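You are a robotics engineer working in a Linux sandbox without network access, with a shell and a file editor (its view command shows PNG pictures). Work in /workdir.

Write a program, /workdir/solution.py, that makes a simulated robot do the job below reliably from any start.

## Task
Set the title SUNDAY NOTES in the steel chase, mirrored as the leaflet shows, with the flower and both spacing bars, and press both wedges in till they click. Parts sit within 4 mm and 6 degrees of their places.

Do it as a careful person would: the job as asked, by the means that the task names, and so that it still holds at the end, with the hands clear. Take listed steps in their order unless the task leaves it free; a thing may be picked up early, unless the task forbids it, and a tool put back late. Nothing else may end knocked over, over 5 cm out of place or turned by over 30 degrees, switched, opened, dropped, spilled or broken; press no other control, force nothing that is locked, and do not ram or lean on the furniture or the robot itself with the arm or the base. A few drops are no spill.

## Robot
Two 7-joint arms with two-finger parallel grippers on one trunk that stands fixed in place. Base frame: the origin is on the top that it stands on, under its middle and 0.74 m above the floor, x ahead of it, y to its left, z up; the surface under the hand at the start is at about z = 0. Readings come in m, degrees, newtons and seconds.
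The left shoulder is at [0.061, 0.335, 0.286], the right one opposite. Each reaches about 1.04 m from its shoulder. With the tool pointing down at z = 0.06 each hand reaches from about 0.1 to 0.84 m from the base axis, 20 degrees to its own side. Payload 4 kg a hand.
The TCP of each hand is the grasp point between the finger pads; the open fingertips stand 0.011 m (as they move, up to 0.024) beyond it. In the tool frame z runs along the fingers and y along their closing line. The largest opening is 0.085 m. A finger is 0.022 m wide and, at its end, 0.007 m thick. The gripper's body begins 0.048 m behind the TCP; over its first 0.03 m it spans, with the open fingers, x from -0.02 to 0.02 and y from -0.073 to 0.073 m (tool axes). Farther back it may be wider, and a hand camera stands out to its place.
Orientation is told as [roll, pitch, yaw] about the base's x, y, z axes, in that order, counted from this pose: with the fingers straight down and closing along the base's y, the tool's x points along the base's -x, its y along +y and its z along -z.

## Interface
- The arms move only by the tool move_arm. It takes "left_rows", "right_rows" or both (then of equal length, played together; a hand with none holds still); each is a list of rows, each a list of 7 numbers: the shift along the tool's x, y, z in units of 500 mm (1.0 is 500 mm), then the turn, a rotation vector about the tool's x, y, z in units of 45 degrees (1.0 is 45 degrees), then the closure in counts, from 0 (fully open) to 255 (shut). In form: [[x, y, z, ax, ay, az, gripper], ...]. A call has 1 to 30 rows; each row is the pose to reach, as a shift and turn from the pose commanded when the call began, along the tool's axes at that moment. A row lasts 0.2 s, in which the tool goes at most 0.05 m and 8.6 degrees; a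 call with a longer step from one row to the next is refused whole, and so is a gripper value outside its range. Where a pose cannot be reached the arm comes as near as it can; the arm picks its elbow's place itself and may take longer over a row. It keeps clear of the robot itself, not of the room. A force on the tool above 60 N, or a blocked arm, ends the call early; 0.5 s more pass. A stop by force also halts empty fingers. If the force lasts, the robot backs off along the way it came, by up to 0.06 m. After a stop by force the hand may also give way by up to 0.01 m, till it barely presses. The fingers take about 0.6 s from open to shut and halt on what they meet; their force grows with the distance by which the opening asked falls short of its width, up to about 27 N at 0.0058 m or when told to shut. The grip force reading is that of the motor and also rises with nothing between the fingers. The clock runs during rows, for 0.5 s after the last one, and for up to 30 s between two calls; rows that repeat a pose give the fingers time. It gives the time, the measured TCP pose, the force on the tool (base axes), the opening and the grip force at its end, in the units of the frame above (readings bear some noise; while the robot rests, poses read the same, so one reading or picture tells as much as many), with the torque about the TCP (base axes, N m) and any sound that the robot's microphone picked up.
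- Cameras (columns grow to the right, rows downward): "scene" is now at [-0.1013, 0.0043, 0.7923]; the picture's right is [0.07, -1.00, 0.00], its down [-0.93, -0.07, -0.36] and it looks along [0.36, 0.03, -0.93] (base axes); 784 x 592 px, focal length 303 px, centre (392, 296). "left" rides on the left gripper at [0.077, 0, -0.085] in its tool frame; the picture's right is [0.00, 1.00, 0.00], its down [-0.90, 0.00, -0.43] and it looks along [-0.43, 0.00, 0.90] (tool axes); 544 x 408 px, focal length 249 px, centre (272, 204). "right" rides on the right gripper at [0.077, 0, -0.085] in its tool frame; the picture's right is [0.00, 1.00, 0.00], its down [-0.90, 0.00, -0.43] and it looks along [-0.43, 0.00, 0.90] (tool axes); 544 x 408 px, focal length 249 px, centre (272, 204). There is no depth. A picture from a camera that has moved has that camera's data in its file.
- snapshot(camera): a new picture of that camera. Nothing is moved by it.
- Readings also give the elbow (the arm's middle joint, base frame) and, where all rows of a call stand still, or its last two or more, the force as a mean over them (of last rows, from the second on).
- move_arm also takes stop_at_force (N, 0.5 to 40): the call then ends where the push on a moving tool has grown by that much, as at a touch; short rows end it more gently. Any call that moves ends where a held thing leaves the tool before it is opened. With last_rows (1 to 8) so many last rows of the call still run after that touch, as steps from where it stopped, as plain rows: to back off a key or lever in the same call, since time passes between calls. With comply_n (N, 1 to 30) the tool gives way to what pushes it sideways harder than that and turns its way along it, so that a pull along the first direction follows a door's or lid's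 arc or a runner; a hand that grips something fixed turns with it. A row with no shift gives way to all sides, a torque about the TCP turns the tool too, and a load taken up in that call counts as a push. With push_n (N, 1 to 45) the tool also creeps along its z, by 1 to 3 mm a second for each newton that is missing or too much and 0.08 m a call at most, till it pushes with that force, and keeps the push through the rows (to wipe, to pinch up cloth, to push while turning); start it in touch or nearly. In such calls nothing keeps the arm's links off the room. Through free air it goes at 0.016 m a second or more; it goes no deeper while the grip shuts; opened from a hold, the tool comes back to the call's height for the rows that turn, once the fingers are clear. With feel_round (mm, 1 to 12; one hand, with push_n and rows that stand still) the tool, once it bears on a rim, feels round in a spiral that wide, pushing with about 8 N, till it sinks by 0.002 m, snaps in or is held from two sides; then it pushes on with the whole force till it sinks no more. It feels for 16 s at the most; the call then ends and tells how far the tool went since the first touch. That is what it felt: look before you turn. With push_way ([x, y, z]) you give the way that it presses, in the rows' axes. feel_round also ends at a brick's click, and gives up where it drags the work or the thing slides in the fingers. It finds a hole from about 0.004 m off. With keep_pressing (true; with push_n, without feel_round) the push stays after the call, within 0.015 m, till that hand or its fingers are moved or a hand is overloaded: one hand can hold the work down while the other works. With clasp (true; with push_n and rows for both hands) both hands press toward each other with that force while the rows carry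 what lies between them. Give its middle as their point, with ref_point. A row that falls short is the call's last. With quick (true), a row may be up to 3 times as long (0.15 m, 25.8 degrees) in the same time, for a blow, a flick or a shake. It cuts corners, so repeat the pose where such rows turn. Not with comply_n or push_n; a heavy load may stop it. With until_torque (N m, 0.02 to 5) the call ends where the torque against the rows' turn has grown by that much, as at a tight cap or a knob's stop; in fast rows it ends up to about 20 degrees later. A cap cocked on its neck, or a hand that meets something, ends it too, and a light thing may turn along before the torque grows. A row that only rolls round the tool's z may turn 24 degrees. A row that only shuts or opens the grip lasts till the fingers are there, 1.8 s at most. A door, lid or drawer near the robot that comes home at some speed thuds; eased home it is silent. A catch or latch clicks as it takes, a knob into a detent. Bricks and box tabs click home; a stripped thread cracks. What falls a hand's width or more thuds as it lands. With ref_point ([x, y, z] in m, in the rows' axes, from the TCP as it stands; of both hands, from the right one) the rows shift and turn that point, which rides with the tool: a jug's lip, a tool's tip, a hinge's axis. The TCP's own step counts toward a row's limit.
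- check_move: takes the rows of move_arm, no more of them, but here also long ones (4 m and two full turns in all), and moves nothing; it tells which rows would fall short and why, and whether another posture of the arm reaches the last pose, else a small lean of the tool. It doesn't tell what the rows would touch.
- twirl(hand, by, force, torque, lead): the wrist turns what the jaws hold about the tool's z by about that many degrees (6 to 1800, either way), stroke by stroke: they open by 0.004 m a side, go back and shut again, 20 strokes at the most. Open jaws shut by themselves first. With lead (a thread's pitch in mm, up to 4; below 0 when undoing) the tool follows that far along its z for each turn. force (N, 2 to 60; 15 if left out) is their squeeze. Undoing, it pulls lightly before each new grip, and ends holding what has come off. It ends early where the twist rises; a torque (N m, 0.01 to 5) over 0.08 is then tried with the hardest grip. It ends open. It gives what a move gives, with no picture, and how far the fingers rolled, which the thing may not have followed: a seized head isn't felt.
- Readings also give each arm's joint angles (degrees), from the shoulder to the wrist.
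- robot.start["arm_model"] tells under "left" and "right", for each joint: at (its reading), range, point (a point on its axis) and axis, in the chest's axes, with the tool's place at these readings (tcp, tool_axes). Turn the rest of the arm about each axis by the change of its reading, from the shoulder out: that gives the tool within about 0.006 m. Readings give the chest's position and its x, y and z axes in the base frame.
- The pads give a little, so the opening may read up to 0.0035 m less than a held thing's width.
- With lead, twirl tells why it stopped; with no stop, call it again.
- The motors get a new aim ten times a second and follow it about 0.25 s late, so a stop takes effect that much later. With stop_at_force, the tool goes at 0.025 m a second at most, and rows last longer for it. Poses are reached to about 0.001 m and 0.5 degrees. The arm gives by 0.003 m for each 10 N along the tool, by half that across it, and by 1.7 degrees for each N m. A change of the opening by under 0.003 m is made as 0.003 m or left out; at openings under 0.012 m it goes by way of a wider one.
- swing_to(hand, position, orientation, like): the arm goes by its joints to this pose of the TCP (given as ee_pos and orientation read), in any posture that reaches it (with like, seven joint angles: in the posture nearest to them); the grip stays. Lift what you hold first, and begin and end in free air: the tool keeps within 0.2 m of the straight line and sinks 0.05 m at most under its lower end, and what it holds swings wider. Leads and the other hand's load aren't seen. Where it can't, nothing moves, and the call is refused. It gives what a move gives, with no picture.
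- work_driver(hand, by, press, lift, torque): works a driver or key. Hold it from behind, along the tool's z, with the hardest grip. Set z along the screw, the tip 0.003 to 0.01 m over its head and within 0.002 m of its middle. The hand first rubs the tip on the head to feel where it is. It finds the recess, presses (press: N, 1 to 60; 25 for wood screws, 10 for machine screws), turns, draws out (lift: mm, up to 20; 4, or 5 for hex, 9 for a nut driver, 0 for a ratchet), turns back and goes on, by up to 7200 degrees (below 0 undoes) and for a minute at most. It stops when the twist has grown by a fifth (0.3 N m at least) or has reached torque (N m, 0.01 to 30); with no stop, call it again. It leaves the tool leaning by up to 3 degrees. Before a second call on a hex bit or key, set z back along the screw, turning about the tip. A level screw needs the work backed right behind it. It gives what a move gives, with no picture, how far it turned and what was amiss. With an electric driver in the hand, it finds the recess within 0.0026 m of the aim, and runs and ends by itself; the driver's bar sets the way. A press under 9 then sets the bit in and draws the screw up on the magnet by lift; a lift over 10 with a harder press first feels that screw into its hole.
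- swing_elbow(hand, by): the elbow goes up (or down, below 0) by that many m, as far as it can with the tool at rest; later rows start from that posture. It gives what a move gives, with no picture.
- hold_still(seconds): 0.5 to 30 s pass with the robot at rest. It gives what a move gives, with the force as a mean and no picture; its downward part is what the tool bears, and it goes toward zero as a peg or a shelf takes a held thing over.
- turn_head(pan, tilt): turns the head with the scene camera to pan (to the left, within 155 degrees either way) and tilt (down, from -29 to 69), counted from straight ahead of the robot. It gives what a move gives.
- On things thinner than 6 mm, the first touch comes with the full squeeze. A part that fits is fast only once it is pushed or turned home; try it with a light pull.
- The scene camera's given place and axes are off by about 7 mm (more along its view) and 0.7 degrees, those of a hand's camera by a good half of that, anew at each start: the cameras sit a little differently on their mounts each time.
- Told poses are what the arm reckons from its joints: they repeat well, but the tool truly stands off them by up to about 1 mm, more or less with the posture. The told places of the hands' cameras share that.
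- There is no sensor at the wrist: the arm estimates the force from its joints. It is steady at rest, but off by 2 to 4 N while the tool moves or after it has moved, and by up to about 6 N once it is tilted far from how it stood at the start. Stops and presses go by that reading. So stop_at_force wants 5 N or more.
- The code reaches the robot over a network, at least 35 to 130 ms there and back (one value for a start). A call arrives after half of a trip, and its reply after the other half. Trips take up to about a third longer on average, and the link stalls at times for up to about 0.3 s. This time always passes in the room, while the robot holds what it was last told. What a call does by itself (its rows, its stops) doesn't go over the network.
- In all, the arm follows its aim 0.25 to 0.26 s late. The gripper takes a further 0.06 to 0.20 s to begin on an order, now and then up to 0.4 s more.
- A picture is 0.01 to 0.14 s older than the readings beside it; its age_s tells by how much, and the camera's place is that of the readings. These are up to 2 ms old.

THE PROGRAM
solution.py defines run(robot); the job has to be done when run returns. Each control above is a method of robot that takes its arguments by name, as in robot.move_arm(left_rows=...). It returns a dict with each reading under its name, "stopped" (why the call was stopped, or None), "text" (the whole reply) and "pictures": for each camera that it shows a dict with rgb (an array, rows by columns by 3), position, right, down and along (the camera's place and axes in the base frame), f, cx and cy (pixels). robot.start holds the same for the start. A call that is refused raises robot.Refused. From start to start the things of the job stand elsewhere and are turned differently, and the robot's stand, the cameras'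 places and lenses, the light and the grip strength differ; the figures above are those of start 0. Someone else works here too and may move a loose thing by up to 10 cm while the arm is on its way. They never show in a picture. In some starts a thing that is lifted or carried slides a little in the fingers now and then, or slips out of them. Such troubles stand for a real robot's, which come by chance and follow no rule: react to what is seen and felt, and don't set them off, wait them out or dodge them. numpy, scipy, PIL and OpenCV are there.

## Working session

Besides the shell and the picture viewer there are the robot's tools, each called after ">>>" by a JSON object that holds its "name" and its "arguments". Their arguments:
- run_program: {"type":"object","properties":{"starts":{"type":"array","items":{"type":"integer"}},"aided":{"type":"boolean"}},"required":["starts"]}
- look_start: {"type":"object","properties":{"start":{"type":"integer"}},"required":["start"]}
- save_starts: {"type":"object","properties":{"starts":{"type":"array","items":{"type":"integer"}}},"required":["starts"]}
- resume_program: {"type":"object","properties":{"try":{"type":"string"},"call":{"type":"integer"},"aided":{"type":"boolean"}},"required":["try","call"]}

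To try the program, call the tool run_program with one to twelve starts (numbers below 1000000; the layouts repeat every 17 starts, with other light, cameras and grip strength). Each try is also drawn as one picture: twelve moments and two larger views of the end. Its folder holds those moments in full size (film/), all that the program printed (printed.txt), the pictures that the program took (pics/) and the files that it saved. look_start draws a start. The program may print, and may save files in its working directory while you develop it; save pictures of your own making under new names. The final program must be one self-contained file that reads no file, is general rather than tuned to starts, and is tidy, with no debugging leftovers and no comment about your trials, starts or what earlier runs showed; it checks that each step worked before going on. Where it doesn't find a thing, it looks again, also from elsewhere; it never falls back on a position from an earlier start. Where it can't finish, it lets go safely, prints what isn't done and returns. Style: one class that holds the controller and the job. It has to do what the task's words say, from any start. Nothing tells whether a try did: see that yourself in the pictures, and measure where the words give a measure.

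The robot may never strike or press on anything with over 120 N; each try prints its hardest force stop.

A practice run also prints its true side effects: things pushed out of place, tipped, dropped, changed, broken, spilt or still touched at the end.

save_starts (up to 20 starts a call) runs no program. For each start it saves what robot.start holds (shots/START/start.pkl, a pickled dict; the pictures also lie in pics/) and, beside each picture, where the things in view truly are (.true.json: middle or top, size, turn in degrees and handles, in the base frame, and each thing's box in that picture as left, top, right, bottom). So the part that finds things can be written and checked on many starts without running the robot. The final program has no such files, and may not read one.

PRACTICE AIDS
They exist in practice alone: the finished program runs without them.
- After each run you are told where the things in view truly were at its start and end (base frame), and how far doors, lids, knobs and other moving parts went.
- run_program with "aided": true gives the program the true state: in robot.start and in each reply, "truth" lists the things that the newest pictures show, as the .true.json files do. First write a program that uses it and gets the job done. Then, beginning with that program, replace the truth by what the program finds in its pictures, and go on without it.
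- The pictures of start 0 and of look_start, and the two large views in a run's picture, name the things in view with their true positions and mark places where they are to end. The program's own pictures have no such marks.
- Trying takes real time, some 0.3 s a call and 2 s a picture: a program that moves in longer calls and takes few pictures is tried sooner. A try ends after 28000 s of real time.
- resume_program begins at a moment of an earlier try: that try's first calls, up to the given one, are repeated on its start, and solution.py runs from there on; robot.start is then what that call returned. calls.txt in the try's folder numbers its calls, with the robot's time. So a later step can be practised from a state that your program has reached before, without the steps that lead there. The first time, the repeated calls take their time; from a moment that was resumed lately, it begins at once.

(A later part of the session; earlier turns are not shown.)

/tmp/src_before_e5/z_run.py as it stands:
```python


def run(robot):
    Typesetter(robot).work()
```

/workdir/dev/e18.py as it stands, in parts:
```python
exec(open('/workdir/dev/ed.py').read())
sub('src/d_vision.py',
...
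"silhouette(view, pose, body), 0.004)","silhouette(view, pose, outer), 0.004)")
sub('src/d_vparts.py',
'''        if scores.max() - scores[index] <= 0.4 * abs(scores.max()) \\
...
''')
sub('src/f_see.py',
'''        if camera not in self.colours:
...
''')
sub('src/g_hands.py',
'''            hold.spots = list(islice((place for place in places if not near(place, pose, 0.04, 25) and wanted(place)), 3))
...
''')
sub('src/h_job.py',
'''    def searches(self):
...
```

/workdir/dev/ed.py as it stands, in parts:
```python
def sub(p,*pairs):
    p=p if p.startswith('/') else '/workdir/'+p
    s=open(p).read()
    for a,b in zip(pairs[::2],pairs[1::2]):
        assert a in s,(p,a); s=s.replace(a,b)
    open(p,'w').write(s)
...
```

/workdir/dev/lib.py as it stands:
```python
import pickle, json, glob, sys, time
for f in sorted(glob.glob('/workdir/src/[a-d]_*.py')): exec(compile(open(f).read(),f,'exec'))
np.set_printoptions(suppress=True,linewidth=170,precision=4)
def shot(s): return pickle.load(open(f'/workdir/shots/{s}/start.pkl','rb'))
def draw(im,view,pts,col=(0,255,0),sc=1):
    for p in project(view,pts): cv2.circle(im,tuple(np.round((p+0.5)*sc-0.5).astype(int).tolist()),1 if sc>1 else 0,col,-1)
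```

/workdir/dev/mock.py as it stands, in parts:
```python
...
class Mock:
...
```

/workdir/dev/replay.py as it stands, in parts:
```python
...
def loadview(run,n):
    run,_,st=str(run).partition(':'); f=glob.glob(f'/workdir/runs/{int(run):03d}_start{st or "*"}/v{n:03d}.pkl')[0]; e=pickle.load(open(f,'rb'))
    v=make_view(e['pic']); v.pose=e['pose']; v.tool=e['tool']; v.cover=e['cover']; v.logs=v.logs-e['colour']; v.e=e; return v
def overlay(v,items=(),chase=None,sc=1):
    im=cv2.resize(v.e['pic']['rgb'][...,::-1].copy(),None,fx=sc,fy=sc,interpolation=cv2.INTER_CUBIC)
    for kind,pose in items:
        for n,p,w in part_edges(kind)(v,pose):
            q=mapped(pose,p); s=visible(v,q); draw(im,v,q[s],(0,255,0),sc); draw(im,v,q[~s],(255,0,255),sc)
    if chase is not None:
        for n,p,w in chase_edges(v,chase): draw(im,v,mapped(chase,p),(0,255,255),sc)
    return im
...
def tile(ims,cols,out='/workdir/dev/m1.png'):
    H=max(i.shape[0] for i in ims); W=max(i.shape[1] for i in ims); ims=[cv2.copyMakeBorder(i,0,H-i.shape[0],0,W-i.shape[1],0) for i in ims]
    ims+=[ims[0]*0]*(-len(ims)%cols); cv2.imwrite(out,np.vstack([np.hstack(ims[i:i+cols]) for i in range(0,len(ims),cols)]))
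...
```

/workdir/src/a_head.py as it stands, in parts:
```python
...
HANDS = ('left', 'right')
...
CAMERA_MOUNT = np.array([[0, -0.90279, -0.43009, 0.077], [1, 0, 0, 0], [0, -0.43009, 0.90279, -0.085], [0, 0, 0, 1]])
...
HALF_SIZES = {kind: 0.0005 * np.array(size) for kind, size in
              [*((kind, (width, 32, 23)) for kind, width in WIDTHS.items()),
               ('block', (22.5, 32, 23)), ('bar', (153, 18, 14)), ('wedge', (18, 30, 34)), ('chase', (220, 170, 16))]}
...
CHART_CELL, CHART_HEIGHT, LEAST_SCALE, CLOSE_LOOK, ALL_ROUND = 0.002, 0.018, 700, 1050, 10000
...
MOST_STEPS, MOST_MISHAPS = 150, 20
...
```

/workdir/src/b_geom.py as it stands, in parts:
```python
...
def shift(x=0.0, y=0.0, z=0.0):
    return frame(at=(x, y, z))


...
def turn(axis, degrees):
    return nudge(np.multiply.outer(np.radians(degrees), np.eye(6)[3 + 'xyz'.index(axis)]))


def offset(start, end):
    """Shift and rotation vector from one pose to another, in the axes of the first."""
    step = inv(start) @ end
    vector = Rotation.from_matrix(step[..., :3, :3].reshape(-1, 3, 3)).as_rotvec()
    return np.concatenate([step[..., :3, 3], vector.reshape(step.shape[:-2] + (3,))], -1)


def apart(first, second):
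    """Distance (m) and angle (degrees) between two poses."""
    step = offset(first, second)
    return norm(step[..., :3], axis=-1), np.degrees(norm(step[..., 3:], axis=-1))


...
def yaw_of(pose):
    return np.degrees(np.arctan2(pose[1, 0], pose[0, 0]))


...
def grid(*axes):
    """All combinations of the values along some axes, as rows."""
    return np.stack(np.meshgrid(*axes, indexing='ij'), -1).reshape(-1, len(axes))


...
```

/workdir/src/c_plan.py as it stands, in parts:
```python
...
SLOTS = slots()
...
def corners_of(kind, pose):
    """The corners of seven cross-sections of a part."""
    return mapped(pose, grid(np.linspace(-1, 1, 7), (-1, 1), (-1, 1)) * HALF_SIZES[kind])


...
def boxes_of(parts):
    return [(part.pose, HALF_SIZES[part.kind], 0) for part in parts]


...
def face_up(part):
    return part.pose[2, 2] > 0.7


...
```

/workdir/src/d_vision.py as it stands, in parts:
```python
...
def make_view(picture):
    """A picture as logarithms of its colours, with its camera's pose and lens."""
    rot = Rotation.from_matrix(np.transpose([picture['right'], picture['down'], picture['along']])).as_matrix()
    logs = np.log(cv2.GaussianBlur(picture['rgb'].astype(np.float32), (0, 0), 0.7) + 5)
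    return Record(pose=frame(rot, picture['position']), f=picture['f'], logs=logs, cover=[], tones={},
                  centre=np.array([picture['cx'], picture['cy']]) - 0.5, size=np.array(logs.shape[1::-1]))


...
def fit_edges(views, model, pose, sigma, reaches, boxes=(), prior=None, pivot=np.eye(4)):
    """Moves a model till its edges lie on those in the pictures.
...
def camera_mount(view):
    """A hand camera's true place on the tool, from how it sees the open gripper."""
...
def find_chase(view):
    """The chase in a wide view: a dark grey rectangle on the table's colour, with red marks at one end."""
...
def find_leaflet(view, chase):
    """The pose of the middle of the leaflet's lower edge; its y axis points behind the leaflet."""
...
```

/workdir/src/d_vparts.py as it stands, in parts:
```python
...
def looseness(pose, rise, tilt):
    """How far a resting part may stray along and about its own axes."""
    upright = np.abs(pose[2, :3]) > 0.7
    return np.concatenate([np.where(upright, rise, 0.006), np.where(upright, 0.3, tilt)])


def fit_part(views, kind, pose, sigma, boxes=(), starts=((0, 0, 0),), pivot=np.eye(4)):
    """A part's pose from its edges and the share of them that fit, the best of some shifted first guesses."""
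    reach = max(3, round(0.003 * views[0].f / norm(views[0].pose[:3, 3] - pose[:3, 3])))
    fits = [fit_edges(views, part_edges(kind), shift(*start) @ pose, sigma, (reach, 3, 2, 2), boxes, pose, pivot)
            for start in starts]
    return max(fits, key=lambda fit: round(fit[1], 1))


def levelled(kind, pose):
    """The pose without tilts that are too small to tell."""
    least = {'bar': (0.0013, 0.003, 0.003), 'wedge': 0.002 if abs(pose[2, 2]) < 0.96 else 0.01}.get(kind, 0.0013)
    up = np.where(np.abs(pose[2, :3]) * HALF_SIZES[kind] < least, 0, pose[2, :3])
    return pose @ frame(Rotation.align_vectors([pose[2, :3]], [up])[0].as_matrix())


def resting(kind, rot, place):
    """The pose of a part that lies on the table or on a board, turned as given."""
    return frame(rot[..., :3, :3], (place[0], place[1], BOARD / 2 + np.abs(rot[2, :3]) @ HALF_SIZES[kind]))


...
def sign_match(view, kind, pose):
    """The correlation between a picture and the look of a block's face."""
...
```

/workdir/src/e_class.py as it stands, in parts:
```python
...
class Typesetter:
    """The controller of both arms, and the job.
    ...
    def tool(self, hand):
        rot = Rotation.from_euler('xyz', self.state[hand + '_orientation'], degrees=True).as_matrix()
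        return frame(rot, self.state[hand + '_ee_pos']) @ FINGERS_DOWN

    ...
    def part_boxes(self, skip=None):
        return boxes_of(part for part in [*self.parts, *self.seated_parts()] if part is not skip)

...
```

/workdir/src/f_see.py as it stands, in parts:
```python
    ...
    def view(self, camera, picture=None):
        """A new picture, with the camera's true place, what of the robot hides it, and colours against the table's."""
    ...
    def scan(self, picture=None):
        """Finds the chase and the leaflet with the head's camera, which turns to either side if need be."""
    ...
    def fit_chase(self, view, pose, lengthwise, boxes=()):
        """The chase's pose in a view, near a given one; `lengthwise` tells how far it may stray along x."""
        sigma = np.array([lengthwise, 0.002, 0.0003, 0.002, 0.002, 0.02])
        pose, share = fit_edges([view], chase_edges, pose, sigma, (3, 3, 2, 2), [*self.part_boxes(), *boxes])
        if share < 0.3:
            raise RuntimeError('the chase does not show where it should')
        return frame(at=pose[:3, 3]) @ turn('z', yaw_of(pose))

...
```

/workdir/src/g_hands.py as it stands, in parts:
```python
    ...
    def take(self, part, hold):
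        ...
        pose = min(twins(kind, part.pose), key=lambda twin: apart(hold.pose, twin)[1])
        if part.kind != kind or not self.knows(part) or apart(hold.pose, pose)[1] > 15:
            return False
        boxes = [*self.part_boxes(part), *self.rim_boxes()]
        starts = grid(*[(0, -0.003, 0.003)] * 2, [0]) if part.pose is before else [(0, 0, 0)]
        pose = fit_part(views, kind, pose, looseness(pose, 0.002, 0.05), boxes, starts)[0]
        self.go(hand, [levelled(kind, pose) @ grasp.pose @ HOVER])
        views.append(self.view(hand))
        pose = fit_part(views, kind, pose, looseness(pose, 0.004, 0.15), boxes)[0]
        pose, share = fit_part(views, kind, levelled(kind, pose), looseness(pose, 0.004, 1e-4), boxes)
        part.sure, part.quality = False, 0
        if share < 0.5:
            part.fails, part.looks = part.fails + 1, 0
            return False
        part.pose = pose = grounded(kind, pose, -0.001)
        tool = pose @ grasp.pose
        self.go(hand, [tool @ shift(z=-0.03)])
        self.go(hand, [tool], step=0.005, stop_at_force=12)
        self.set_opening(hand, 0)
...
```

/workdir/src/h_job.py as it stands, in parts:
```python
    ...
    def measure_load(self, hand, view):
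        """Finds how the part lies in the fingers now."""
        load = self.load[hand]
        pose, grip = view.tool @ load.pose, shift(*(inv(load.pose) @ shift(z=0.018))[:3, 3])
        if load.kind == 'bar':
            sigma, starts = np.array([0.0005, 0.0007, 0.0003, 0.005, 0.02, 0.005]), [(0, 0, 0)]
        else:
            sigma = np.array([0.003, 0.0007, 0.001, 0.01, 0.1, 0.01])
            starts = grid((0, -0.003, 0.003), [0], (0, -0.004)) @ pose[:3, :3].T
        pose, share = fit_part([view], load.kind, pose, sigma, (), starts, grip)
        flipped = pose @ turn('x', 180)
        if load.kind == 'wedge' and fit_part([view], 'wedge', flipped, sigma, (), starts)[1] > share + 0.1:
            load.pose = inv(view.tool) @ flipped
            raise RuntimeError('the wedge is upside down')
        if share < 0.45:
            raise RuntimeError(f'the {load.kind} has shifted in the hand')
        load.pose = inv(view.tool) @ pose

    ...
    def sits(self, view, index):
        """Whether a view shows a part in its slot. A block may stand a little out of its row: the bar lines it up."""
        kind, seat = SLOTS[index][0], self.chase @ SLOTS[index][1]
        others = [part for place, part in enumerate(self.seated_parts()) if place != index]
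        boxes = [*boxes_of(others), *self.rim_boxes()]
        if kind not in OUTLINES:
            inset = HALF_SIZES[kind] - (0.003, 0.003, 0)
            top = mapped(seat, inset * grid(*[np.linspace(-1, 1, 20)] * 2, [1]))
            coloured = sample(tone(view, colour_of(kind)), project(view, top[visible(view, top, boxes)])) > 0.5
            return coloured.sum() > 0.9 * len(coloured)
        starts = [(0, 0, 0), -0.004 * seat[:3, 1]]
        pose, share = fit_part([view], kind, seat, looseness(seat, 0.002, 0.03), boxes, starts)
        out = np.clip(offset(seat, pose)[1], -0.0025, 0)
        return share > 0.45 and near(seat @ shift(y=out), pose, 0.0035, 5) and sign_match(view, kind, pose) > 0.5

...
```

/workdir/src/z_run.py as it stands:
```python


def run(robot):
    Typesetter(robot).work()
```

View /workdir/dev/m1.png

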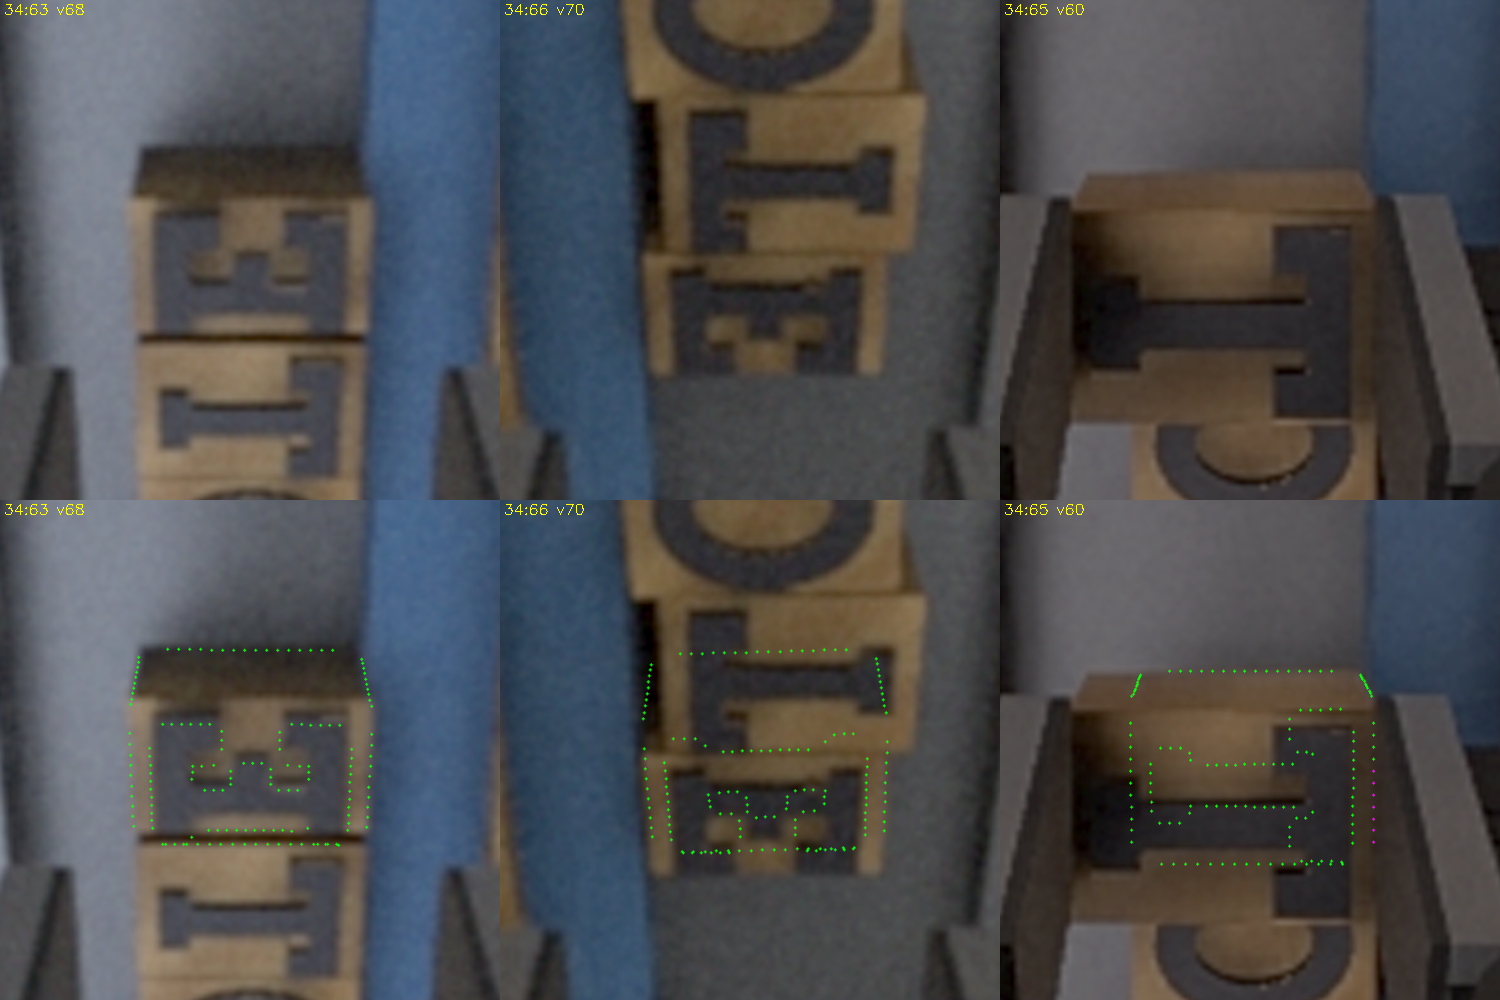

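```bash
cd /workdir; cp -r src /tmp/src_before_e19; cat > dev/e19.py <<'E'
exec(open('/workdir/dev/ed.py').read())
sub('src/f_see.py',
'''        sigma = np.array([lengthwise, 0.002, 0.0003, 0.002, 0.002, 0.02])
        pose, share = fit_edges([view], chase_edges, pose, sigma, (3, 3, 2, 2), [*self.part_boxes(), *boxes])
        if share < 0.3:''',
'''        sigma = np.array([lengthwise, 0.002, 0.0003, 0.002, 0.002, 0.004])
        pose, share = fit_edges([view], chase_edges, pose, sigma, (4, 3, 2, 2), [*self.part_boxes(), *boxes])
        if share < 0.15:''')
sub('src/d_vparts.py',
'''def resting(kind, rot, place):''',
'''def settled(views, kind, pose, boxes):
    """A resting part's pose from several views, and the share of its edges that fit."""
    pose = fit_part(views, kind, pose, looseness(pose, 0.004, 0.15), boxes)[0]
    return fit_part(views, kind, levelled(kind, pose), looseness(pose, 0.004, 1e-4), boxes)


def resting(kind, rot, place):''')
sub('src/g_hands.py',
'''        pose = fit_part(views, kind, pose, looseness(pose, 0.004, 0.15), boxes)[0]
        pose, share = fit_part(views, kind, levelled(kind, pose), looseness(pose, 0.004, 1e-4), boxes)
''',
'''        pose, share = settled(views, kind, pose, boxes)
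        if kind == 'wedge' and face_up(part):
            flipped, rival = settled(views, kind, shift(z=0.007) @ pose @ turn('x', 180), boxes)
            if rival > share + 0.06 + 10 * min(0, corners_of(kind, pose)[:, 2].min()):
                part.pose, part.quality = flipped, ALL_ROUND
                return False
''')
sub('src/h_job.py',
'''        flipped = pose @ turn('x', 180)
        if load.kind == 'wedge' and fit_part([view], 'wedge', flipped, sigma, (), starts)[1] > share + 0.1:
            load.pose = inv(view.tool) @ flipped
            raise RuntimeError('the wedge is upside down')
''','',
'''        starts = [(0, 0, 0), -0.004 * seat[:3, 1]]
''','''        starts = grid((0, -0.0025), (0, -0.004), [0]) @ seat[:3, :3].T
''')
E
python dev/e19.py
cat > dev/t44.py <<'E'
import sys,re; sys.argv=['x']
exec(open('/workdir/dev/replay.py').read())
np.set_printoptions(suppress=True,precision=2,linewidth=200)
R=[]
for d in sorted(glob.glob('/workdir/runs/0[23]*')):
    try: tr=open(d+'/trace.txt').read()
    except OSError: continue
    r=d.split('/')[-1]; run='%d:%s'%(int(r[:3]),r[9:])
    if int(r[:3])<22: continue
    for n in map(int,re.findall(r'take wedge .* SET .*\n.*\n.*taken True v(\d+)',tr)):
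        vs=[loadview(run,n-1),loadview(run,n)]; e=vs[1].e
        part=min([p for p in e['parts'] if p.kind=='wedge'],key=lambda p:norm(p.pose[:3,3]-vs[1].tool[:3,3]))
        boxes=boxes_of([p for p in e['parts'] if p is not part]); kind='wedge'
        pose=fit_part(vs[:1], kind, part.pose, looseness(part.pose, 0.002, 0.05), boxes)[0]
        pose,share=settled(vs,kind,pose,boxes)
        flipped, rival = settled(vs, kind, shift(z=0.007) @ pose @ turn('x', 180), boxes)
        R.append((run,n,rival-share-10*min(0, corners_of(kind, pose)[:, 2].min()),share,1e3*pose[2,3],rival,1e3*flipped[2,3]))
R.sort(key=lambda r:-r[2])
for r in R[:12]: print(r[:2],np.array(r[2:]))
print(len(R))
for run,n in [('34:63',68),('34:66',70)]:
    v=loadview(run,n); k,s=SLOTS[v.e['seated']]; P=v.e['chase']@s
    p,sh=fit_part([v],k,P,looseness(P,0.002,0.03),[(v.e['chase']@s,HALF_SIZES[k],0) for k,s in SLOTS[:v.e['seated']]],grid((0, -0.0025), (0, -0.004), [0]) @ P[:3, :3].T)
    print(offset(P,p)[:3]*1e3,sh,sign_match(v,k,p))
E
python dev/t44.py
```

```text
('25:29', 187) [ 0.17  0.85 10.46  0.96 17.63]
('34:67', 114) [ 0.17  0.81 10.14  0.91 17.78]
('34:67', 118) [ 0.17  0.82 10.07  0.92 18.13]
('34:67', 110) [ 0.16  0.77 10.34  0.86 17.61]
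('22:13', 83) [ 0.02  0.88 17.77  0.91 24.99]
('25:29', 201) [ 0.02  0.86 16.92  0.88 24.2 ]
('34:70', 96) [ 0.02  0.89 21.93  0.91 29.16]
('22:13', 78) [ 0.01  0.84 16.28  0.85 24.16]
('30:46', 106) [ 0.01  0.83 17.03  0.85 24.65]
('25:19', 116) [ 0.01  0.78 21.53  0.79 29.54]
('24:33', 204) [ 0.01  0.88 18.18  0.89 26.14]
('23:20', 155) [ 0.01  0.83 30.78  0.85 34.87]
162
[-1.78 -0.22 -0.74] 0.8258064516129032 0.6794901512483466
[-4.72 -1.87 -0.3 ] 0.8740157480314961 0.8431811478019899
```

```bash
cd /workdir; for r in 034_start64 030_start47; do grep -B5 -A9 "bar has shifted" runs/$r/trace.txt | cut -c1-150; echo; done; cat > /tmp/a.py <<'E'
import sys,re; sys.argv=['x']
exec(open('/workdir/dev/replay.py').read())
ims=[]
for d,run in [('034_start64','34:64'),('030_start47','30:47')]:
    tr=open('/workdir/runs/'+d+'/trace.txt').read(); n=int(re.findall(r'taken True v(\d+)',tr[:tr.index('bar has shifted')])[-1])+1
    v=loadview(run,n); l=v.e['load'][v.e['camera']]; ims.append(overlay(v,[(l.kind,v.tool@l.pose)],None,2))
tile(ims,2)
E
python /tmp/a.py
```

```text
 489   v68 chase [-0.2 -0.   0.3] 0.42
 489 inspect v68 13 -> 13 [] worst mm 2.1 yaw 0.7 share 0.84 match 0.79
 494 take bar left [-263.8  128.6    8.3] SET lean 20 cost 2.4
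 494   v69: wedge wedge bar
 501   taken True v70 [433.3 414.5   7.7] tilt 0.0 width 17.9
 504 TROUBLE RuntimeError: the bar has shifted in the hand ['advance', 'set_part', 'measure_load', 'measure_load']
 514   put aside [ 35. 105.   7.]
 518   v72 chase [ 0.7 -0.6  0.1] -0.05
 518 inspect v72 13 -> 13 [] worst mm 1.7 yaw 0.7 share 0.78 match 0.79
 527   swing  left 7 s
 532 take bar right [ 34.2 105.6   6.9] SET lean 0 cost 1.5
 532   v73: wedge wedge bar
 539   taken True v74 [410.2 114.3   7.8] tilt 0.0 width 17.9
 543   v75 load moved [-0.  -0.4 -0. ] [-0.  0.  0.]
 543   v75 chase [-0.2  0.8 -0.2] -0.19

 511   v76 chase [ 0.6 -0.3  0. ] 0.02
 511 inspect v76 13 -> 13 [5] worst mm 4.2 yaw 0.6 share 0.76 match 0.84
 515 take bar left [-264.5  129.5    7.9] SET lean 19 cost 2.2
 515   v77: wedge wedge bar bar? block?
 522   taken True v78 [433.2 414.2   8.3] tilt 1.7 width 17.9
 530 TROUBLE RuntimeError: the bar has shifted in the hand ['advance', 'set_part', 'measure_load', 'measure_load']
 540   put aside [ 35. 105.   7.]
 544   v80 chase [-0.6  0.8 -0.1] 0.15
 547   v81 chase [-0.  -0.1 -0.1] -0.04
 550   v82 chase [ 0.1  0.2 -0.3] -0.03
 550 inspect v82 13 -> 13 [5] worst mm 4.8 yaw 1.0 share 0.86 match 0.83
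 557   swing  left 8 s
 562 take bar right [ 35.7 104.    7.4] SET lean 0 cost 1.6
 562   v83: wedge wedge bar? bar
 569   taken True v84 [409.3 114.1   8.2] tilt 0.0 width 17.9
```

View /workdir/dev/m1.png

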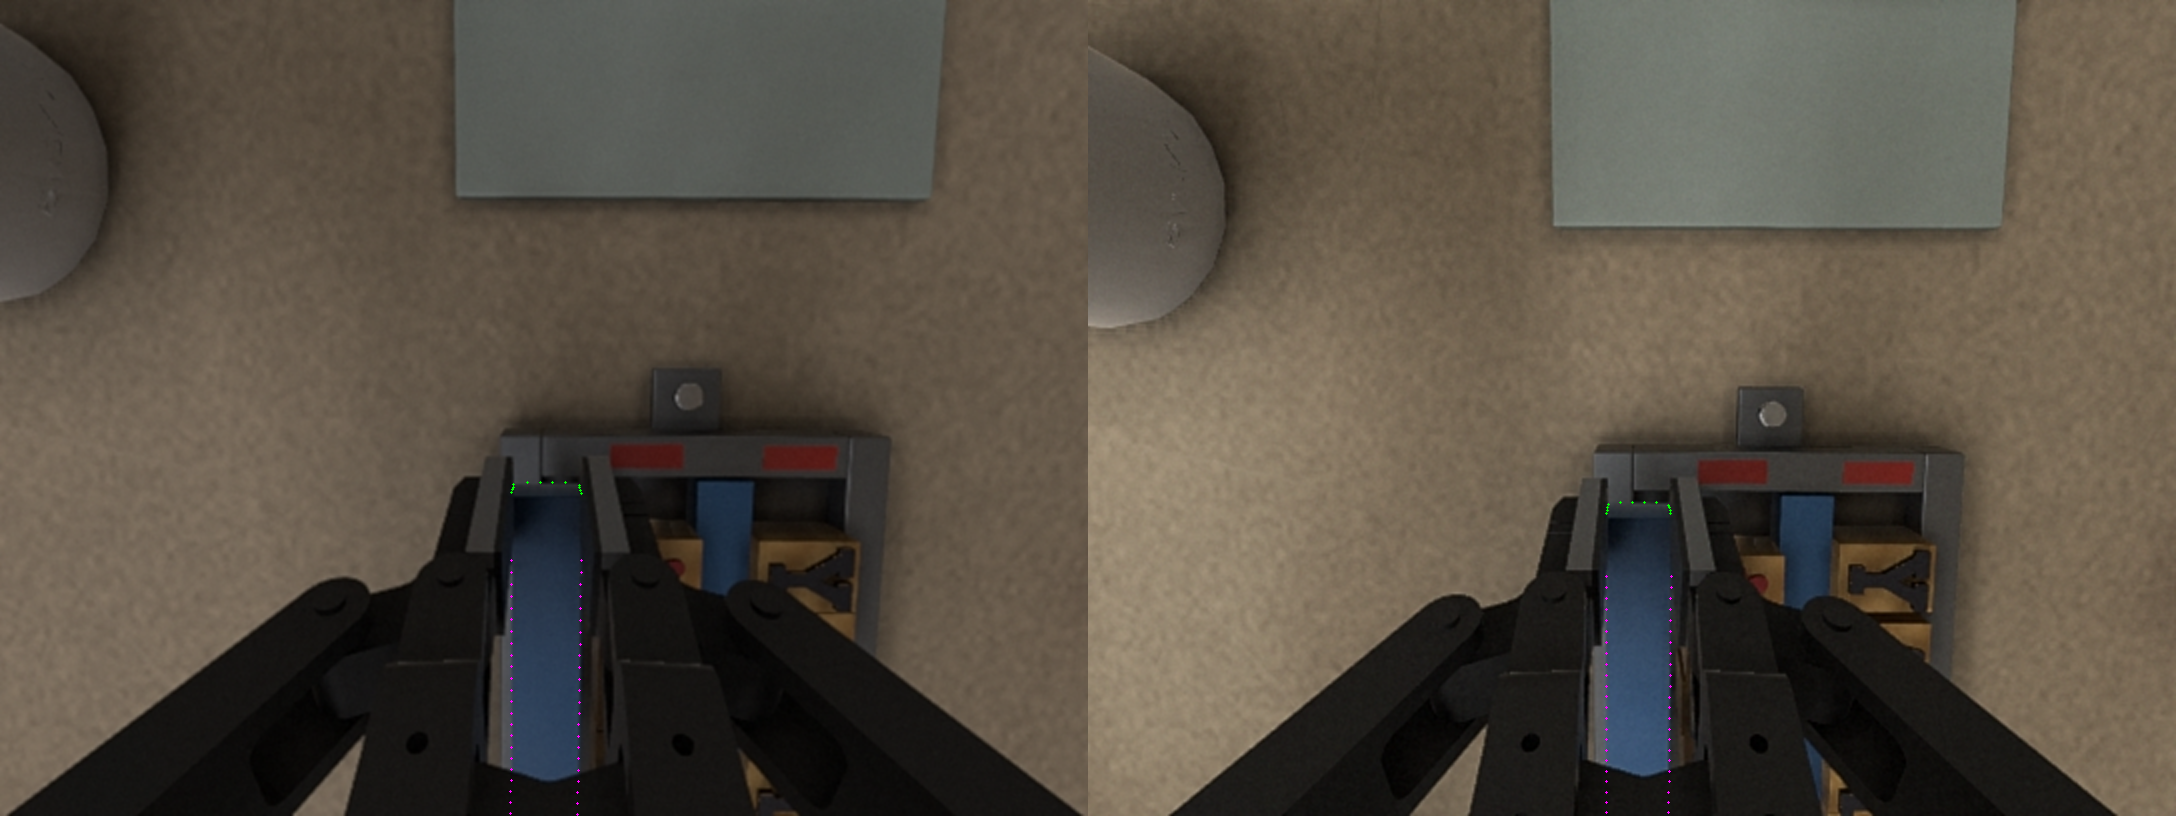

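>>> {"name": "save_starts", "arguments": {"starts": [200,201,202,203,204,205,206,207,208,209,210,211,212,213,214,215,216,217,218,219]}}

```text
shots/200: start.pkl, pics/000_scene.true.json, pics/000_right.true.json, pics/000_left.true.json
shots/201: start.pkl, pics/000_scene.true.json, pics/000_right.true.json, pics/000_left.true.json
shots/202: start.pkl, pics/000_scene.true.json, pics/000_right.true.json, pics/000_left.true.json
shots/203: start.pkl, pics/000_scene.true.json, pics/000_right.true.json, pics/000_left.true.json
shots/204: start.pkl, pics/000_scene.true.json, pics/000_right.true.json, pics/000_left.true.json
shots/205: start.pkl, pics/000_scene.true.json, pics/000_right.true.json, pics/000_left.true.json
shots/206: start.pkl, pics/000_scene.true.json, pics/000_right.true.json, pics/000_left.true.json
shots/207: start.pkl, pics/000_scene.true.json, pics/000_right.true.json, pics/000_left.true.json
shots/208: start.pkl, pics/000_scene.true.json, pics/000_right.true.json, pics/000_left.true.json
shots/209: start.pkl, pics/000_scene.true.json, pics/000_right.true.json, pics/000_left.true.json
shots/210: start.pkl, pics/000_scene.true.json, pics/000_right.true.json, pics/000_left.true.json
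shots/211: start.pkl, pics/000_scene.true.json, pics/000_right.true.json, pics/000_left.true.json
shots/212: start.pkl, pics/000_scene.true.json, pics/000_right.true.json, pics/000_left.true.json
shots/213: start.pkl, pics/000_scene.true.json, pics/000_right.true.json, pics/000_left.true.json
shots/214: start.pkl, pics/000_scene.true.json, pics/000_right.true.json, pics/000_left.true.json
shots/215: start.pkl, pics/000_scene.true.json, pics/000_right.true.json, pics/000_left.true.json
shots/216: start.pkl, pics/000_scene.true.json, pics/000_right.true.json, pics/000_left.true.json
shots/217: start.pkl, pics/000_scene.true.json, pics/000_right.true.json, pics/000_left.true.json
shots/218: start.pkl, pics/000_scene.true.json, pics/000_right.true.json, pics/000_left.true.json
shots/219: start.pkl, pics/000_scene.true.json, pics/000_right.true.json, pics/000_left.true.json
```

>>> {"name": "save_starts", "arguments": {"starts": [220,221,222,223,224,225,226,227,228,229,230,231,232,233,234,235,236,237,238,239]}}

```text
shots/220: start.pkl, pics/000_scene.true.json, pics/000_right.true.json, pics/000_left.true.json
shots/221: start.pkl, pics/000_scene.true.json, pics/000_right.true.json, pics/000_left.true.json
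shots/222: start.pkl, pics/000_scene.true.json, pics/000_right.true.json, pics/000_left.true.json
shots/223: start.pkl, pics/000_scene.true.json, pics/000_right.true.json, pics/000_left.true.json
shots/224: start.pkl, pics/000_scene.true.json, pics/000_right.true.json, pics/000_left.true.json
shots/225: start.pkl, pics/000_scene.true.json, pics/000_right.true.json, pics/000_left.true.json
shots/226: start.pkl, pics/000_scene.true.json, pics/000_right.true.json, pics/000_left.true.json
shots/227: start.pkl, pics/000_scene.true.json, pics/000_right.true.json, pics/000_left.true.json
shots/228: start.pkl, pics/000_scene.true.json, pics/000_right.true.json, pics/000_left.true.json
shots/229: start.pkl, pics/000_scene.true.json, pics/000_right.true.json, pics/000_left.true.json
shots/230: start.pkl, pics/000_scene.true.json, pics/000_right.true.json, pics/000_left.true.json
shots/231: start.pkl, pics/000_scene.true.json, pics/000_right.true.json, pics/000_left.true.json
shots/232: start.pkl, pics/000_scene.true.json, pics/000_right.true.json, pics/000_left.true.json
shots/233: start.pkl, pics/000_scene.true.json, pics/000_right.true.json, pics/000_left.true.json
shots/234: start.pkl, pics/000_scene.true.json, pics/000_right.true.json, pics/000_left.true.json
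shots/235: start.pkl, pics/000_scene.true.json, pics/000_right.true.json, pics/000_left.true.json
shots/236: start.pkl, pics/000_scene.true.json, pics/000_right.true.json, pics/000_left.true.json
shots/237: start.pkl, pics/000_scene.true.json, pics/000_right.true.json, pics/000_left.true.json
shots/238: start.pkl, pics/000_scene.true.json, pics/000_right.true.json, pics/000_left.true.json
shots/239: start.pkl, pics/000_scene.true.json, pics/000_right.true.json, pics/000_left.true.json
```

>>> {"name": "save_starts", "arguments": {"starts": [240,241,242,243,244,245,246,247,248,249,250,251,252,253,254,255,256,257,258,259]}}

```text
shots/240: start.pkl, pics/000_scene.true.json, pics/000_right.true.json, pics/000_left.true.json
shots/241: start.pkl, pics/000_scene.true.json, pics/000_right.true.json, pics/000_left.true.json
shots/242: start.pkl, pics/000_scene.true.json, pics/000_right.true.json, pics/000_left.true.json
shots/243: start.pkl, pics/000_scene.true.json, pics/000_right.true.json, pics/000_left.true.json
shots/244: start.pkl, pics/000_scene.true.json, pics/000_right.true.json, pics/000_left.true.json
shots/245: start.pkl, pics/000_scene.true.json, pics/000_right.true.json, pics/000_left.true.json
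shots/246: start.pkl, pics/000_scene.true.json, pics/000_right.true.json, pics/000_left.true.json
shots/247: start.pkl, pics/000_scene.true.json, pics/000_right.true.json, pics/000_left.true.json
shots/248: start.pkl, pics/000_scene.true.json, pics/000_right.true.json, pics/000_left.true.json
shots/249: start.pkl, pics/000_scene.true.json, pics/000_right.true.json, pics/000_left.true.json
shots/250: start.pkl, pics/000_scene.true.json, pics/000_right.true.json, pics/000_left.true.json
shots/251: start.pkl, pics/000_scene.true.json, pics/000_right.true.json, pics/000_left.true.json
shots/252: start.pkl, pics/000_scene.true.json, pics/000_right.true.json, pics/000_left.true.json
shots/253: start.pkl, pics/000_scene.true.json, pics/000_right.true.json, pics/000_left.true.json
shots/254: start.pkl, pics/000_scene.true.json, pics/000_right.true.json, pics/000_left.true.json
shots/255: start.pkl, pics/000_scene.true.json, pics/000_right.true.json, pics/000_left.true.json
shots/256: start.pkl, pics/000_scene.true.json, pics/000_right.true.json, pics/000_left.true.json
shots/257: start.pkl, pics/000_scene.true.json, pics/000_right.true.json, pics/000_left.true.json
shots/258: start.pkl, pics/000_scene.true.json, pics/000_right.true.json, pics/000_left.true.json
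shots/259: start.pkl, pics/000_scene.true.json, pics/000_right.true.json, pics/000_left.true.json
```

```bash
cd /workdir; cat dev/mock.py; cat dev/mockall.sh; cat dev/build.py
```

```text
# kinematic stand-in for the robot: python dev/mock.py start...  (runs solution.py)
import sys, pickle, json, runpy, time, numpy as np
G=runpy.run_path('/workdir/solution.py'); globals().update({k:v for k,v in G.items() if not k.startswith('__')})
class Mock:
    class Refused(Exception): pass
    def __init__(s,n):
        s.n=n; s.start=pickle.load(open(f'/workdir/shots/{n}/start.pkl','rb'))
        s.start['truth']=json.load(open(f'/workdir/shots/{n}/pics/000_scene.true.json'))['things']
        s.arm={h:arm_model(s.start,h) for h in HANDS}
        for a in s.arm.values(): a.limits=a.limits-np.outer(LIMIT_MARGIN,(1,-1))
        s.q={h:np.array(s.start[h+'_joint angles']) for h in HANDS}; s.w={h:0.0853 for h in HANDS}; s.t=0; s.calls=0
    def reply(s,**kw):
        s.calls+=1; r=dict(stopped=None,text='',time_s=s.t,truth=s.start['truth'],pictures={})
        for h in HANDS:
            T=forward(s.arm[h],s.q[h])[0]
            r[h+'_ee_pos']=T[:3,3].tolist(); r[h+'_orientation']=Rotation.from_matrix((T@FINGERS_DOWN)[:3,:3]).as_euler('xyz',degrees=True).tolist()
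            r[h+'_joint angles']=s.q[h].tolist(); r[h+'_grip_width']=s.w[h]; r[h+'_force']=[0,0,0]
        return {**r,**kw}
    def sim(s,h,rows):
        T=forward(s.arm[h],s.q[h])[0]; P=np.array([T,*(T@nudge(np.array(rows)[:,:6]*([.5]*3+[np.pi/4]*3)))])
        c,f=track(s.arm[h],s.q[h],between(P[:-1],P[1:],4).reshape(1,-1,4,4)); return c[0,-1],f[0]
    def move_arm(s,**kw):
        for h in HANDS:
            if h+'_rows' in kw:
                rows=kw[h+'_rows']; assert len(rows)<=30
                s.q[h],f=s.sim(h,rows); s.t+=0.2*len(rows)+0.6; s.w[h]=0.0853*(1-rows[-1][6]/255)
                if not f: print('MOCK: path fails',h,np.round(s.q[h]))
        return s.reply()
    def check_move(s,**kw):
        return {'text':'mock',**{h+' hand would fall short':1 for h in HANDS if h+'_rows' in kw and not s.sim(h,kw[h+'_rows'])[1]}}
    def swing_to(s,hand,position,orientation,like):
        s.t+=np.abs(s.q[hand]-like).max()/20+0.8; s.q[hand]=np.array(like); return s.reply()
    def turn_head(s,**kw): return s.reply()
    def hold_still(s,**kw): return s.reply()
    def snapshot(s,camera):
        p=dict(s.start['pictures'][camera])
        if camera!='scene':
            C=forward(s.arm[camera],s.q[camera])[0]@CAMERA_MOUNT; p.update(position=C[:3,3],right=C[:3,0],down=C[:3,1],along=C[:3,2])
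        return s.reply(pictures={camera:p})
if __name__=='__main__':
    import os; os.makedirs('/tmp/mock',exist_ok=True); os.chdir('/tmp/mock')
    for n in sys.argv[1:]:
        m=Mock(int(n)); t=time.time(); G['run'](m); print('start',n,'sim %.0f s, %d calls, cpu %.0f s'%(m.t,m.calls,time.time()-t))
#!/bin/bash
printf '%s\n' "$@" | OMP_NUM_THREADS=1 OPENBLAS_NUM_THREADS=1 xargs -P 2 -I{} sh -c 'timeout ${T:-200} python /workdir/dev/mock2.py {} || echo start {} TIMEOUT'
import sys, glob
# build.py [dev tail files...]: final build without arguments
s=''.join(open(f).read() for f in sorted(glob.glob('/workdir/src/[a-y]_*.py')))
if len(sys.argv)>1:
    for f in sys.argv[1:]: s+='\n\n'+open(f).read()
else: s+=open('/workdir/src/z_run.py').read()
compile(s,'solution.py','exec')
open('/workdir/solution.py','w').write(s); print(len(s.splitlines()),'lines')
```

```bash
cd /workdir; python dev/build.py; cat > dev/t45.py <<'E'
import sys; N=list(map(int,sys.argv[1:])); sys.argv=['x']
exec(open('/workdir/dev/mock.py').read().split("if __name__")[0])
np.set_printoptions(suppress=True,precision=1,linewidth=200)
for n in N:
    m=Mock(n); d=Typesetter(m); P=m.start['pictures']
    v=d.view('scene',P['scene']); c=find_chase(v)
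    if c is None: print(n,n%17,'NO CHASE'); continue
    sigma = np.array([0.01, 0.01, 0.002, 0.003, 0.003, 0.1])
    sh=fit_edges([v], chase_edges, c, sigma, (3, 2))[1]
    d.scan(P['scene']); l,ls=find_leaflet(d.overview,c); o=offset(c,l)
    ms=[camera_mount(make_view(P[h])) for h in HANDS]
    col=[]
    for h in HANDS: d.view(h,P[h]); col.append(d.colours[h]-d.colours['scene'])
    print(n,n%17,'chase',c[:3,3]*1e3,'%.1f'%yaw_of(c),'%.2f'%sh,'leaflet',o[:2]*1e3,'%.0f %.2f'%(np.degrees(o[5]),ls),'mounts %.2f %.2f'%(ms[0][1],ms[1][1]),'rot %.2f %.2f'%tuple(apart(CAMERA_MOUNT,x[0])[1] for x in ms),'hue',' '.join('%.2f'%(x[0]-x[2]) for x in col))
E
(python dev/t45.py $(seq 200 229) > /tmp/o1 &  python dev/t45.py $(seq 230 259) >/tmp/o2; wait); cat /tmp/o1 /tmp/o2 | sort -k2,2n -s
```

```text
2047 lines
204 0 chase [304.3  51.9   7.4] -90.5 0.78 leaflet [ 45.7 263.1] 0 1.00 mounts 0.88 0.98 rot 0.20 0.78 hue -0.09 -0.08
221 0 chase [314.1  48.4   4.4] -89.8 0.84 leaflet [ 52.2 263.9] 1 0.78 mounts 0.93 1.00 rot 0.51 0.17 hue -0.10 0.06
238 0 chase [291.4  44.7   3.4] -90.4 0.83 leaflet [ 50.3 259.9] 0 0.67 mounts 0.93 0.98 rot 0.57 0.25 hue -0.01 0.02
255 0 chase [298.2  35.8   6.3] -89.5 0.84 leaflet [ 53.6 262.1] 1 0.88 mounts 0.99 0.99 rot 0.72 0.35 hue 0.04 -0.04
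205 1 chase [318.5  40.4  -0.8] -89.7 0.79 leaflet [-94.7 252.7] -2 0.60 mounts 0.97 1.00 rot 0.12 0.53 hue -0.00 0.01
222 1 chase [313.   58.3   6.6] -89.6 0.80 leaflet [-97.5 255.6] -2 1.00 mounts 0.93 0.98 rot 0.37 0.52 hue 0.02 0.01
239 1 chase [316.4  51.6   6.9] -90.1 0.81 leaflet [-98.6 256.5] -2 1.00 mounts 0.98 0.92 rot 0.37 0.29 hue 0.02 -0.01
256 1 chase [302.7  48.1   0.9] -90.0 0.78 leaflet [-95.  252.5] -2 0.60 mounts 0.99 0.99 rot 0.35 0.42 hue -0.16 0.05
206 2 chase [240.9 289.6  -6.3] -89.5 0.73 leaflet [-59.6 243.9] -3 1.00 mounts 0.99 0.97 rot 0.19 0.14 hue -0.03 0.04
223 2 chase [252.  316.2  -4.7] -90.2 0.76 leaflet [-66.5 243.7] -4 0.90 mounts 0.96 0.94 rot 0.22 0.43 hue 0.06 0.01
240 2 chase [260.8 300.1   7.8] -90.7 0.74 leaflet [-65.  247.7] -3 0.93 mounts 0.98 1.00 rot 0.62 0.10 hue -0.01 0.02
257 2 chase [264.8 284.2   7.5] -90.0 0.86 leaflet [-64.9 247.9] -3 1.00 mounts 0.98 0.95 rot 0.12 0.39 hue 0.03 -0.04
207 3 chase [311.1 -47.1   5. ] -89.7 0.82 leaflet [ 33.5 245.1] 4 0.93 mounts 0.97 0.93 rot 0.38 0.47 hue -0.06 -0.04
224 3 chase [305.3 -51.   -5.4] -90.1 0.85 leaflet [ 33.2 243.8] 4 0.67 mounts 0.94 0.98 rot 0.27 0.13 hue -0.02 0.05
241 3 chase [311.1 -35.8  -4.1] -89.9 0.87 leaflet [ 29.3 242.9] 4 0.61 mounts 1.00 0.98 rot 0.37 0.13 hue 0.02 0.03
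258 3 chase [313.1 -48.9   9.3] -90.6 0.80 leaflet [ 29.3 247.6] 4 1.00 mounts 0.95 0.92 rot 0.37 0.06 hue 0.06 0.05
208 4 chase [504.6  44.1   1.7] 179.8 0.90 leaflet [-113.3  240.6] 3 0.86 mounts 1.00 0.94 rot 0.09 0.19 hue -0.04 0.10
225 4 chase [511.6  45.8   3.9] -180.0 0.85 leaflet [-116.3  242.9] 2 0.86 mounts 0.94 1.00 rot 0.46 0.25 hue 0.05 0.03
242 4 chase [499.2  46.4   1.4] 179.9 0.88 leaflet [-117.9  242.5] 3 0.95 mounts 0.99 0.98 rot 0.40 0.71 hue -0.06 0.07
259 4 chase [497.8  45.6  -1.7] 179.1 0.82 leaflet [-114.3  237.5] 3 0.80 mounts 0.97 0.98 rot 0.33 0.30 hue -0.08 -0.11
209 5 chase [604.5  35.3  -2.6] 179.9 0.88 leaflet [ 46.2 240.5] -4 0.91 mounts 0.95 0.94 rot 0.31 0.17 hue 0.00 -0.04
226 5 chase [597.6  33.5  -0.7] -179.8 0.84 leaflet [ 43.5 244.6] -4 1.00 mounts 0.92 0.98 rot 0.65 0.31 hue 0.06 0.05
243 5 chase [589.9  58.8  -2.7] -179.5 0.84 leaflet [ 44.6 241.3] -3 0.89 mounts 0.91 0.92 rot 0.16 0.36 hue -0.04 0.03
210 6 chase [305.5 140.9   5. ] -89.6 0.74 leaflet [  9.6 212.9] -15 1.00 mounts 1.00 0.96 rot 0.15 0.45 hue -0.04 -0.05
227 6 chase [307.  147.4   3. ] -90.3 0.90 leaflet [  8.2 211.2] -16 0.87 mounts 0.95 0.99 rot 0.45 0.27 hue 0.23 0.20
244 6 chase [312.  155.3   4.4] -90.6 0.76 leaflet [ 12.4 213.9] -14 0.82 mounts 0.99 0.92 rot 0.55 0.24 hue -0.00 0.02
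211 7 chase [489.8  48.4  -8.3] -179.6 0.88 leaflet [ 24. 244.] -1 0.94 mounts 0.95 0.98 rot 1.04 0.40 hue -0.07 0.08
228 7 chase [504.8  58.4  -2.2] -179.2 0.85 leaflet [ 25.  245.6] -1 0.98 mounts 0.95 0.99 rot 0.27 0.34 hue 0.14 0.14
245 7 chase [500.   34.3   4.2] 179.3 0.87 leaflet [ 25.3 247.3] -1 1.00 mounts 0.98 0.98 rot 0.24 0.28 hue 0.06 0.19
212 8 chase [237.7  33.7   1.3] -90.1 0.79 leaflet [ 12.1 260.5] 1 0.78 mounts 0.98 0.95 rot 0.48 0.25 hue 0.08 0.02
229 8 chase [249.3  53.    6.2] -90.2 0.79 leaflet [ 10.4 261.8] 0 0.75 mounts 0.93 0.94 rot 0.56 0.30 hue -0.04 -0.12
246 8 chase [241.7  58.1   0.2] -90.5 0.78 leaflet [ 11.7 261.9] 1 0.64 mounts 0.98 0.95 rot 0.33 0.34 hue 0.03 0.04
213 9 chase [302.1 -46.   -1.3] -89.7 0.89 leaflet [-71.8 250. ] -0 0.72 mounts 0.99 1.00 rot 0.30 0.27 hue 0.03 0.04
230 9 chase [298.1 -47.6  -0.6] -90.6 0.78 leaflet [-70.2 246. ] 1 0.75 mounts 0.98 1.00 rot 0.12 0.63 hue -0.03 0.03
247 9 chase [297.3 -48.1   5.2] -90.3 0.77 leaflet [-73.1 250.3] -0 0.92 mounts 0.94 0.90 rot 0.28 0.08 hue 0.01 -0.08
214 10 chase [302.3  -2.1  -0.4] -90.5 0.88 leaflet [-20.4 263. ] 1 0.76 mounts 0.94 0.98 rot 0.28 0.23 hue 0.08 0.09
231 10 chase [304.4   7.6  -2.4] -89.6 0.82 leaflet [-21.9 260.5] 0 0.64 mounts 0.98 0.98 rot 0.32 0.46 hue 0.00 -0.03
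248 10 chase [298.9  -5.8  -1.3] -90.7 0.78 leaflet [-23.4 259.8] 1 0.56 mounts 0.93 0.95 rot 0.54 0.31 hue -0.09 -0.05
215 11 chase [259.6 144.    3.4] -89.2 0.77 leaflet [-69.1 251.5] -1 0.82 mounts 0.91 0.96 rot 0.49 0.36 hue -0.06 0.06
232 11 chase [261.  139.3   3.5] -90.3 0.77 leaflet [-68.3 250.7] -1 0.77 mounts 0.99 0.96 rot 0.53 0.24 hue 0.06 0.01
249 11 chase [264.1 149.6  -9.6] -89.8 0.81 leaflet [-67.  249.9] -1 0.69 mounts 0.99 0.97 rot 0.47 0.31 hue -0.05 0.00
216 12 chase [303.6  51.6   5.8] -89.6 0.81 leaflet [-39.3 249.3] 2 0.83 mounts 0.96 1.00 rot 0.28 0.32 hue 0.01 0.09
233 12 chase [302.9  49.   -4.1] -91.0 0.75 leaflet [-41.2 248.2] 1 0.57 mounts 0.96 0.99 rot 0.39 0.15 hue -0.08 0.03
250 12 chase [300.2  58.1   0.8] -89.5 0.76 leaflet [-40.1 246.9] 0 0.76 mounts 0.98 1.00 rot 0.66 0.31 hue -0.02 0.02
200 13 chase [314.5 150.5   8.6] -90.2 0.78 leaflet [ 13.3 243.8] -2 1.00 mounts 0.97 0.98 rot 0.47 0.46 hue 0.11 -0.02
217 13 chase [290.8 154.3  -1.3] -89.6 0.77 leaflet [ 13.2 236.5] -4 0.72 mounts 0.99 0.98 rot 0.30 0.24 hue 0.10 0.00
234 13 chase [301.3 154.8   4.9] -90.6 0.75 leaflet [ 11.2 241.6] -3 1.00 mounts 0.91 1.00 rot 0.25 0.32 hue -0.02 0.02
251 13 chase [307.2 146.5  -1.4] -90.4 0.81 leaflet [ 11.1 239. ] -3 0.98 mounts 0.96 0.94 rot 0.31 0.57 hue -0.06 -0.06
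201 14 chase [619.3  45.1   0.1] 179.7 0.83 leaflet [ 67.9 246. ] -2 0.88 mounts 0.94 0.95 rot 0.62 0.35 hue -0.02 -0.06
218 14 chase [604.2  50.4   0.1] -179.4 0.84 leaflet [ 65.2 245.9] -2 0.86 mounts 0.96 0.96 rot 0.34 0.55 hue 0.02 0.06
235 14 chase [606.   35.3   1.6] 179.6 0.90 leaflet [137.5 243.9] -2 0.70 mounts 0.95 0.95 rot 0.40 0.35 hue -0.00 0.01
252 14 chase [601.7  47.2   4.1] 179.6 0.80 leaflet [ 66.4 248.3] -3 0.95 mounts 0.99 0.97 rot 0.49 0.76 hue -0.07 -0.10
202 15 chase [311.9 -37.1   0.8] -89.9 0.86 leaflet [-100.7  234.6] 5 0.73 mounts 0.98 0.99 rot 0.35 0.29 hue 0.04 0.08
219 15 chase [295.1 -41.2   3.3] -90.0 0.90 leaflet [-101.6  243.8] 4 0.86 mounts 0.98 0.95 rot 0.28 0.44 hue -0.02 0.03
236 15 chase [298.4 -54.2  -0.5] -90.3 0.81 leaflet [-101.7  241.7] 4 0.79 mounts 0.92 0.99 rot 0.40 0.40 hue -0.03 -0.04
253 15 chase [307.2 -55.4  -5.9] -90.3 0.78 leaflet [-99.5 241.8] 4 0.85 mounts 0.86 0.99 rot 0.59 0.23 hue -0.05 -0.03
203 16 chase [300.9 152.    2.9] -89.9 0.77 leaflet [ -0.3 236.5] -2 0.85 mounts 0.93 0.93 rot 0.33 0.33 hue 0.00 0.03
220 16 chase [300.3 156.4   4.9] -89.4 0.75 leaflet [  2.1 245.8] 1 1.00 mounts 0.98 1.00 rot 0.26 0.19 hue -0.10 -0.09
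237 16 chase [303.7 148.2   3. ] -89.8 0.87 leaflet [  2.3 242.8] 0 0.90 mounts 0.99 0.97 rot 0.21 0.09 hue 0.11 0.04
254 16 chase [301.3 155.1   1.1] -90.1 0.77 leaflet [  1.2 238.6] -1 0.76 mounts 1.00 0.90 rot 0.23 0.43 hue 0.09 -0.01
```

```bash
cd /workdir; cat > dev/fallback.py <<'E'
CALLS=[0]
def find_chase(view,_f=find_chase):
    CALLS[0]+=1
    return None if CALLS[0] in (1,2,3,4,7) else _f(view)
class Fall(DEV):
    def set_part(self,hand):
        if self.seated==2:
            self.mishaps=MOST_MISHAPS; raise RuntimeError('forced')
        super().set_part(hand)
    def recover(self): raise RuntimeError('forced recover')
DEV=Fall
E
python dev/build.py dev/trace.py dev/fallback.py
```

```text
2153 lines
```

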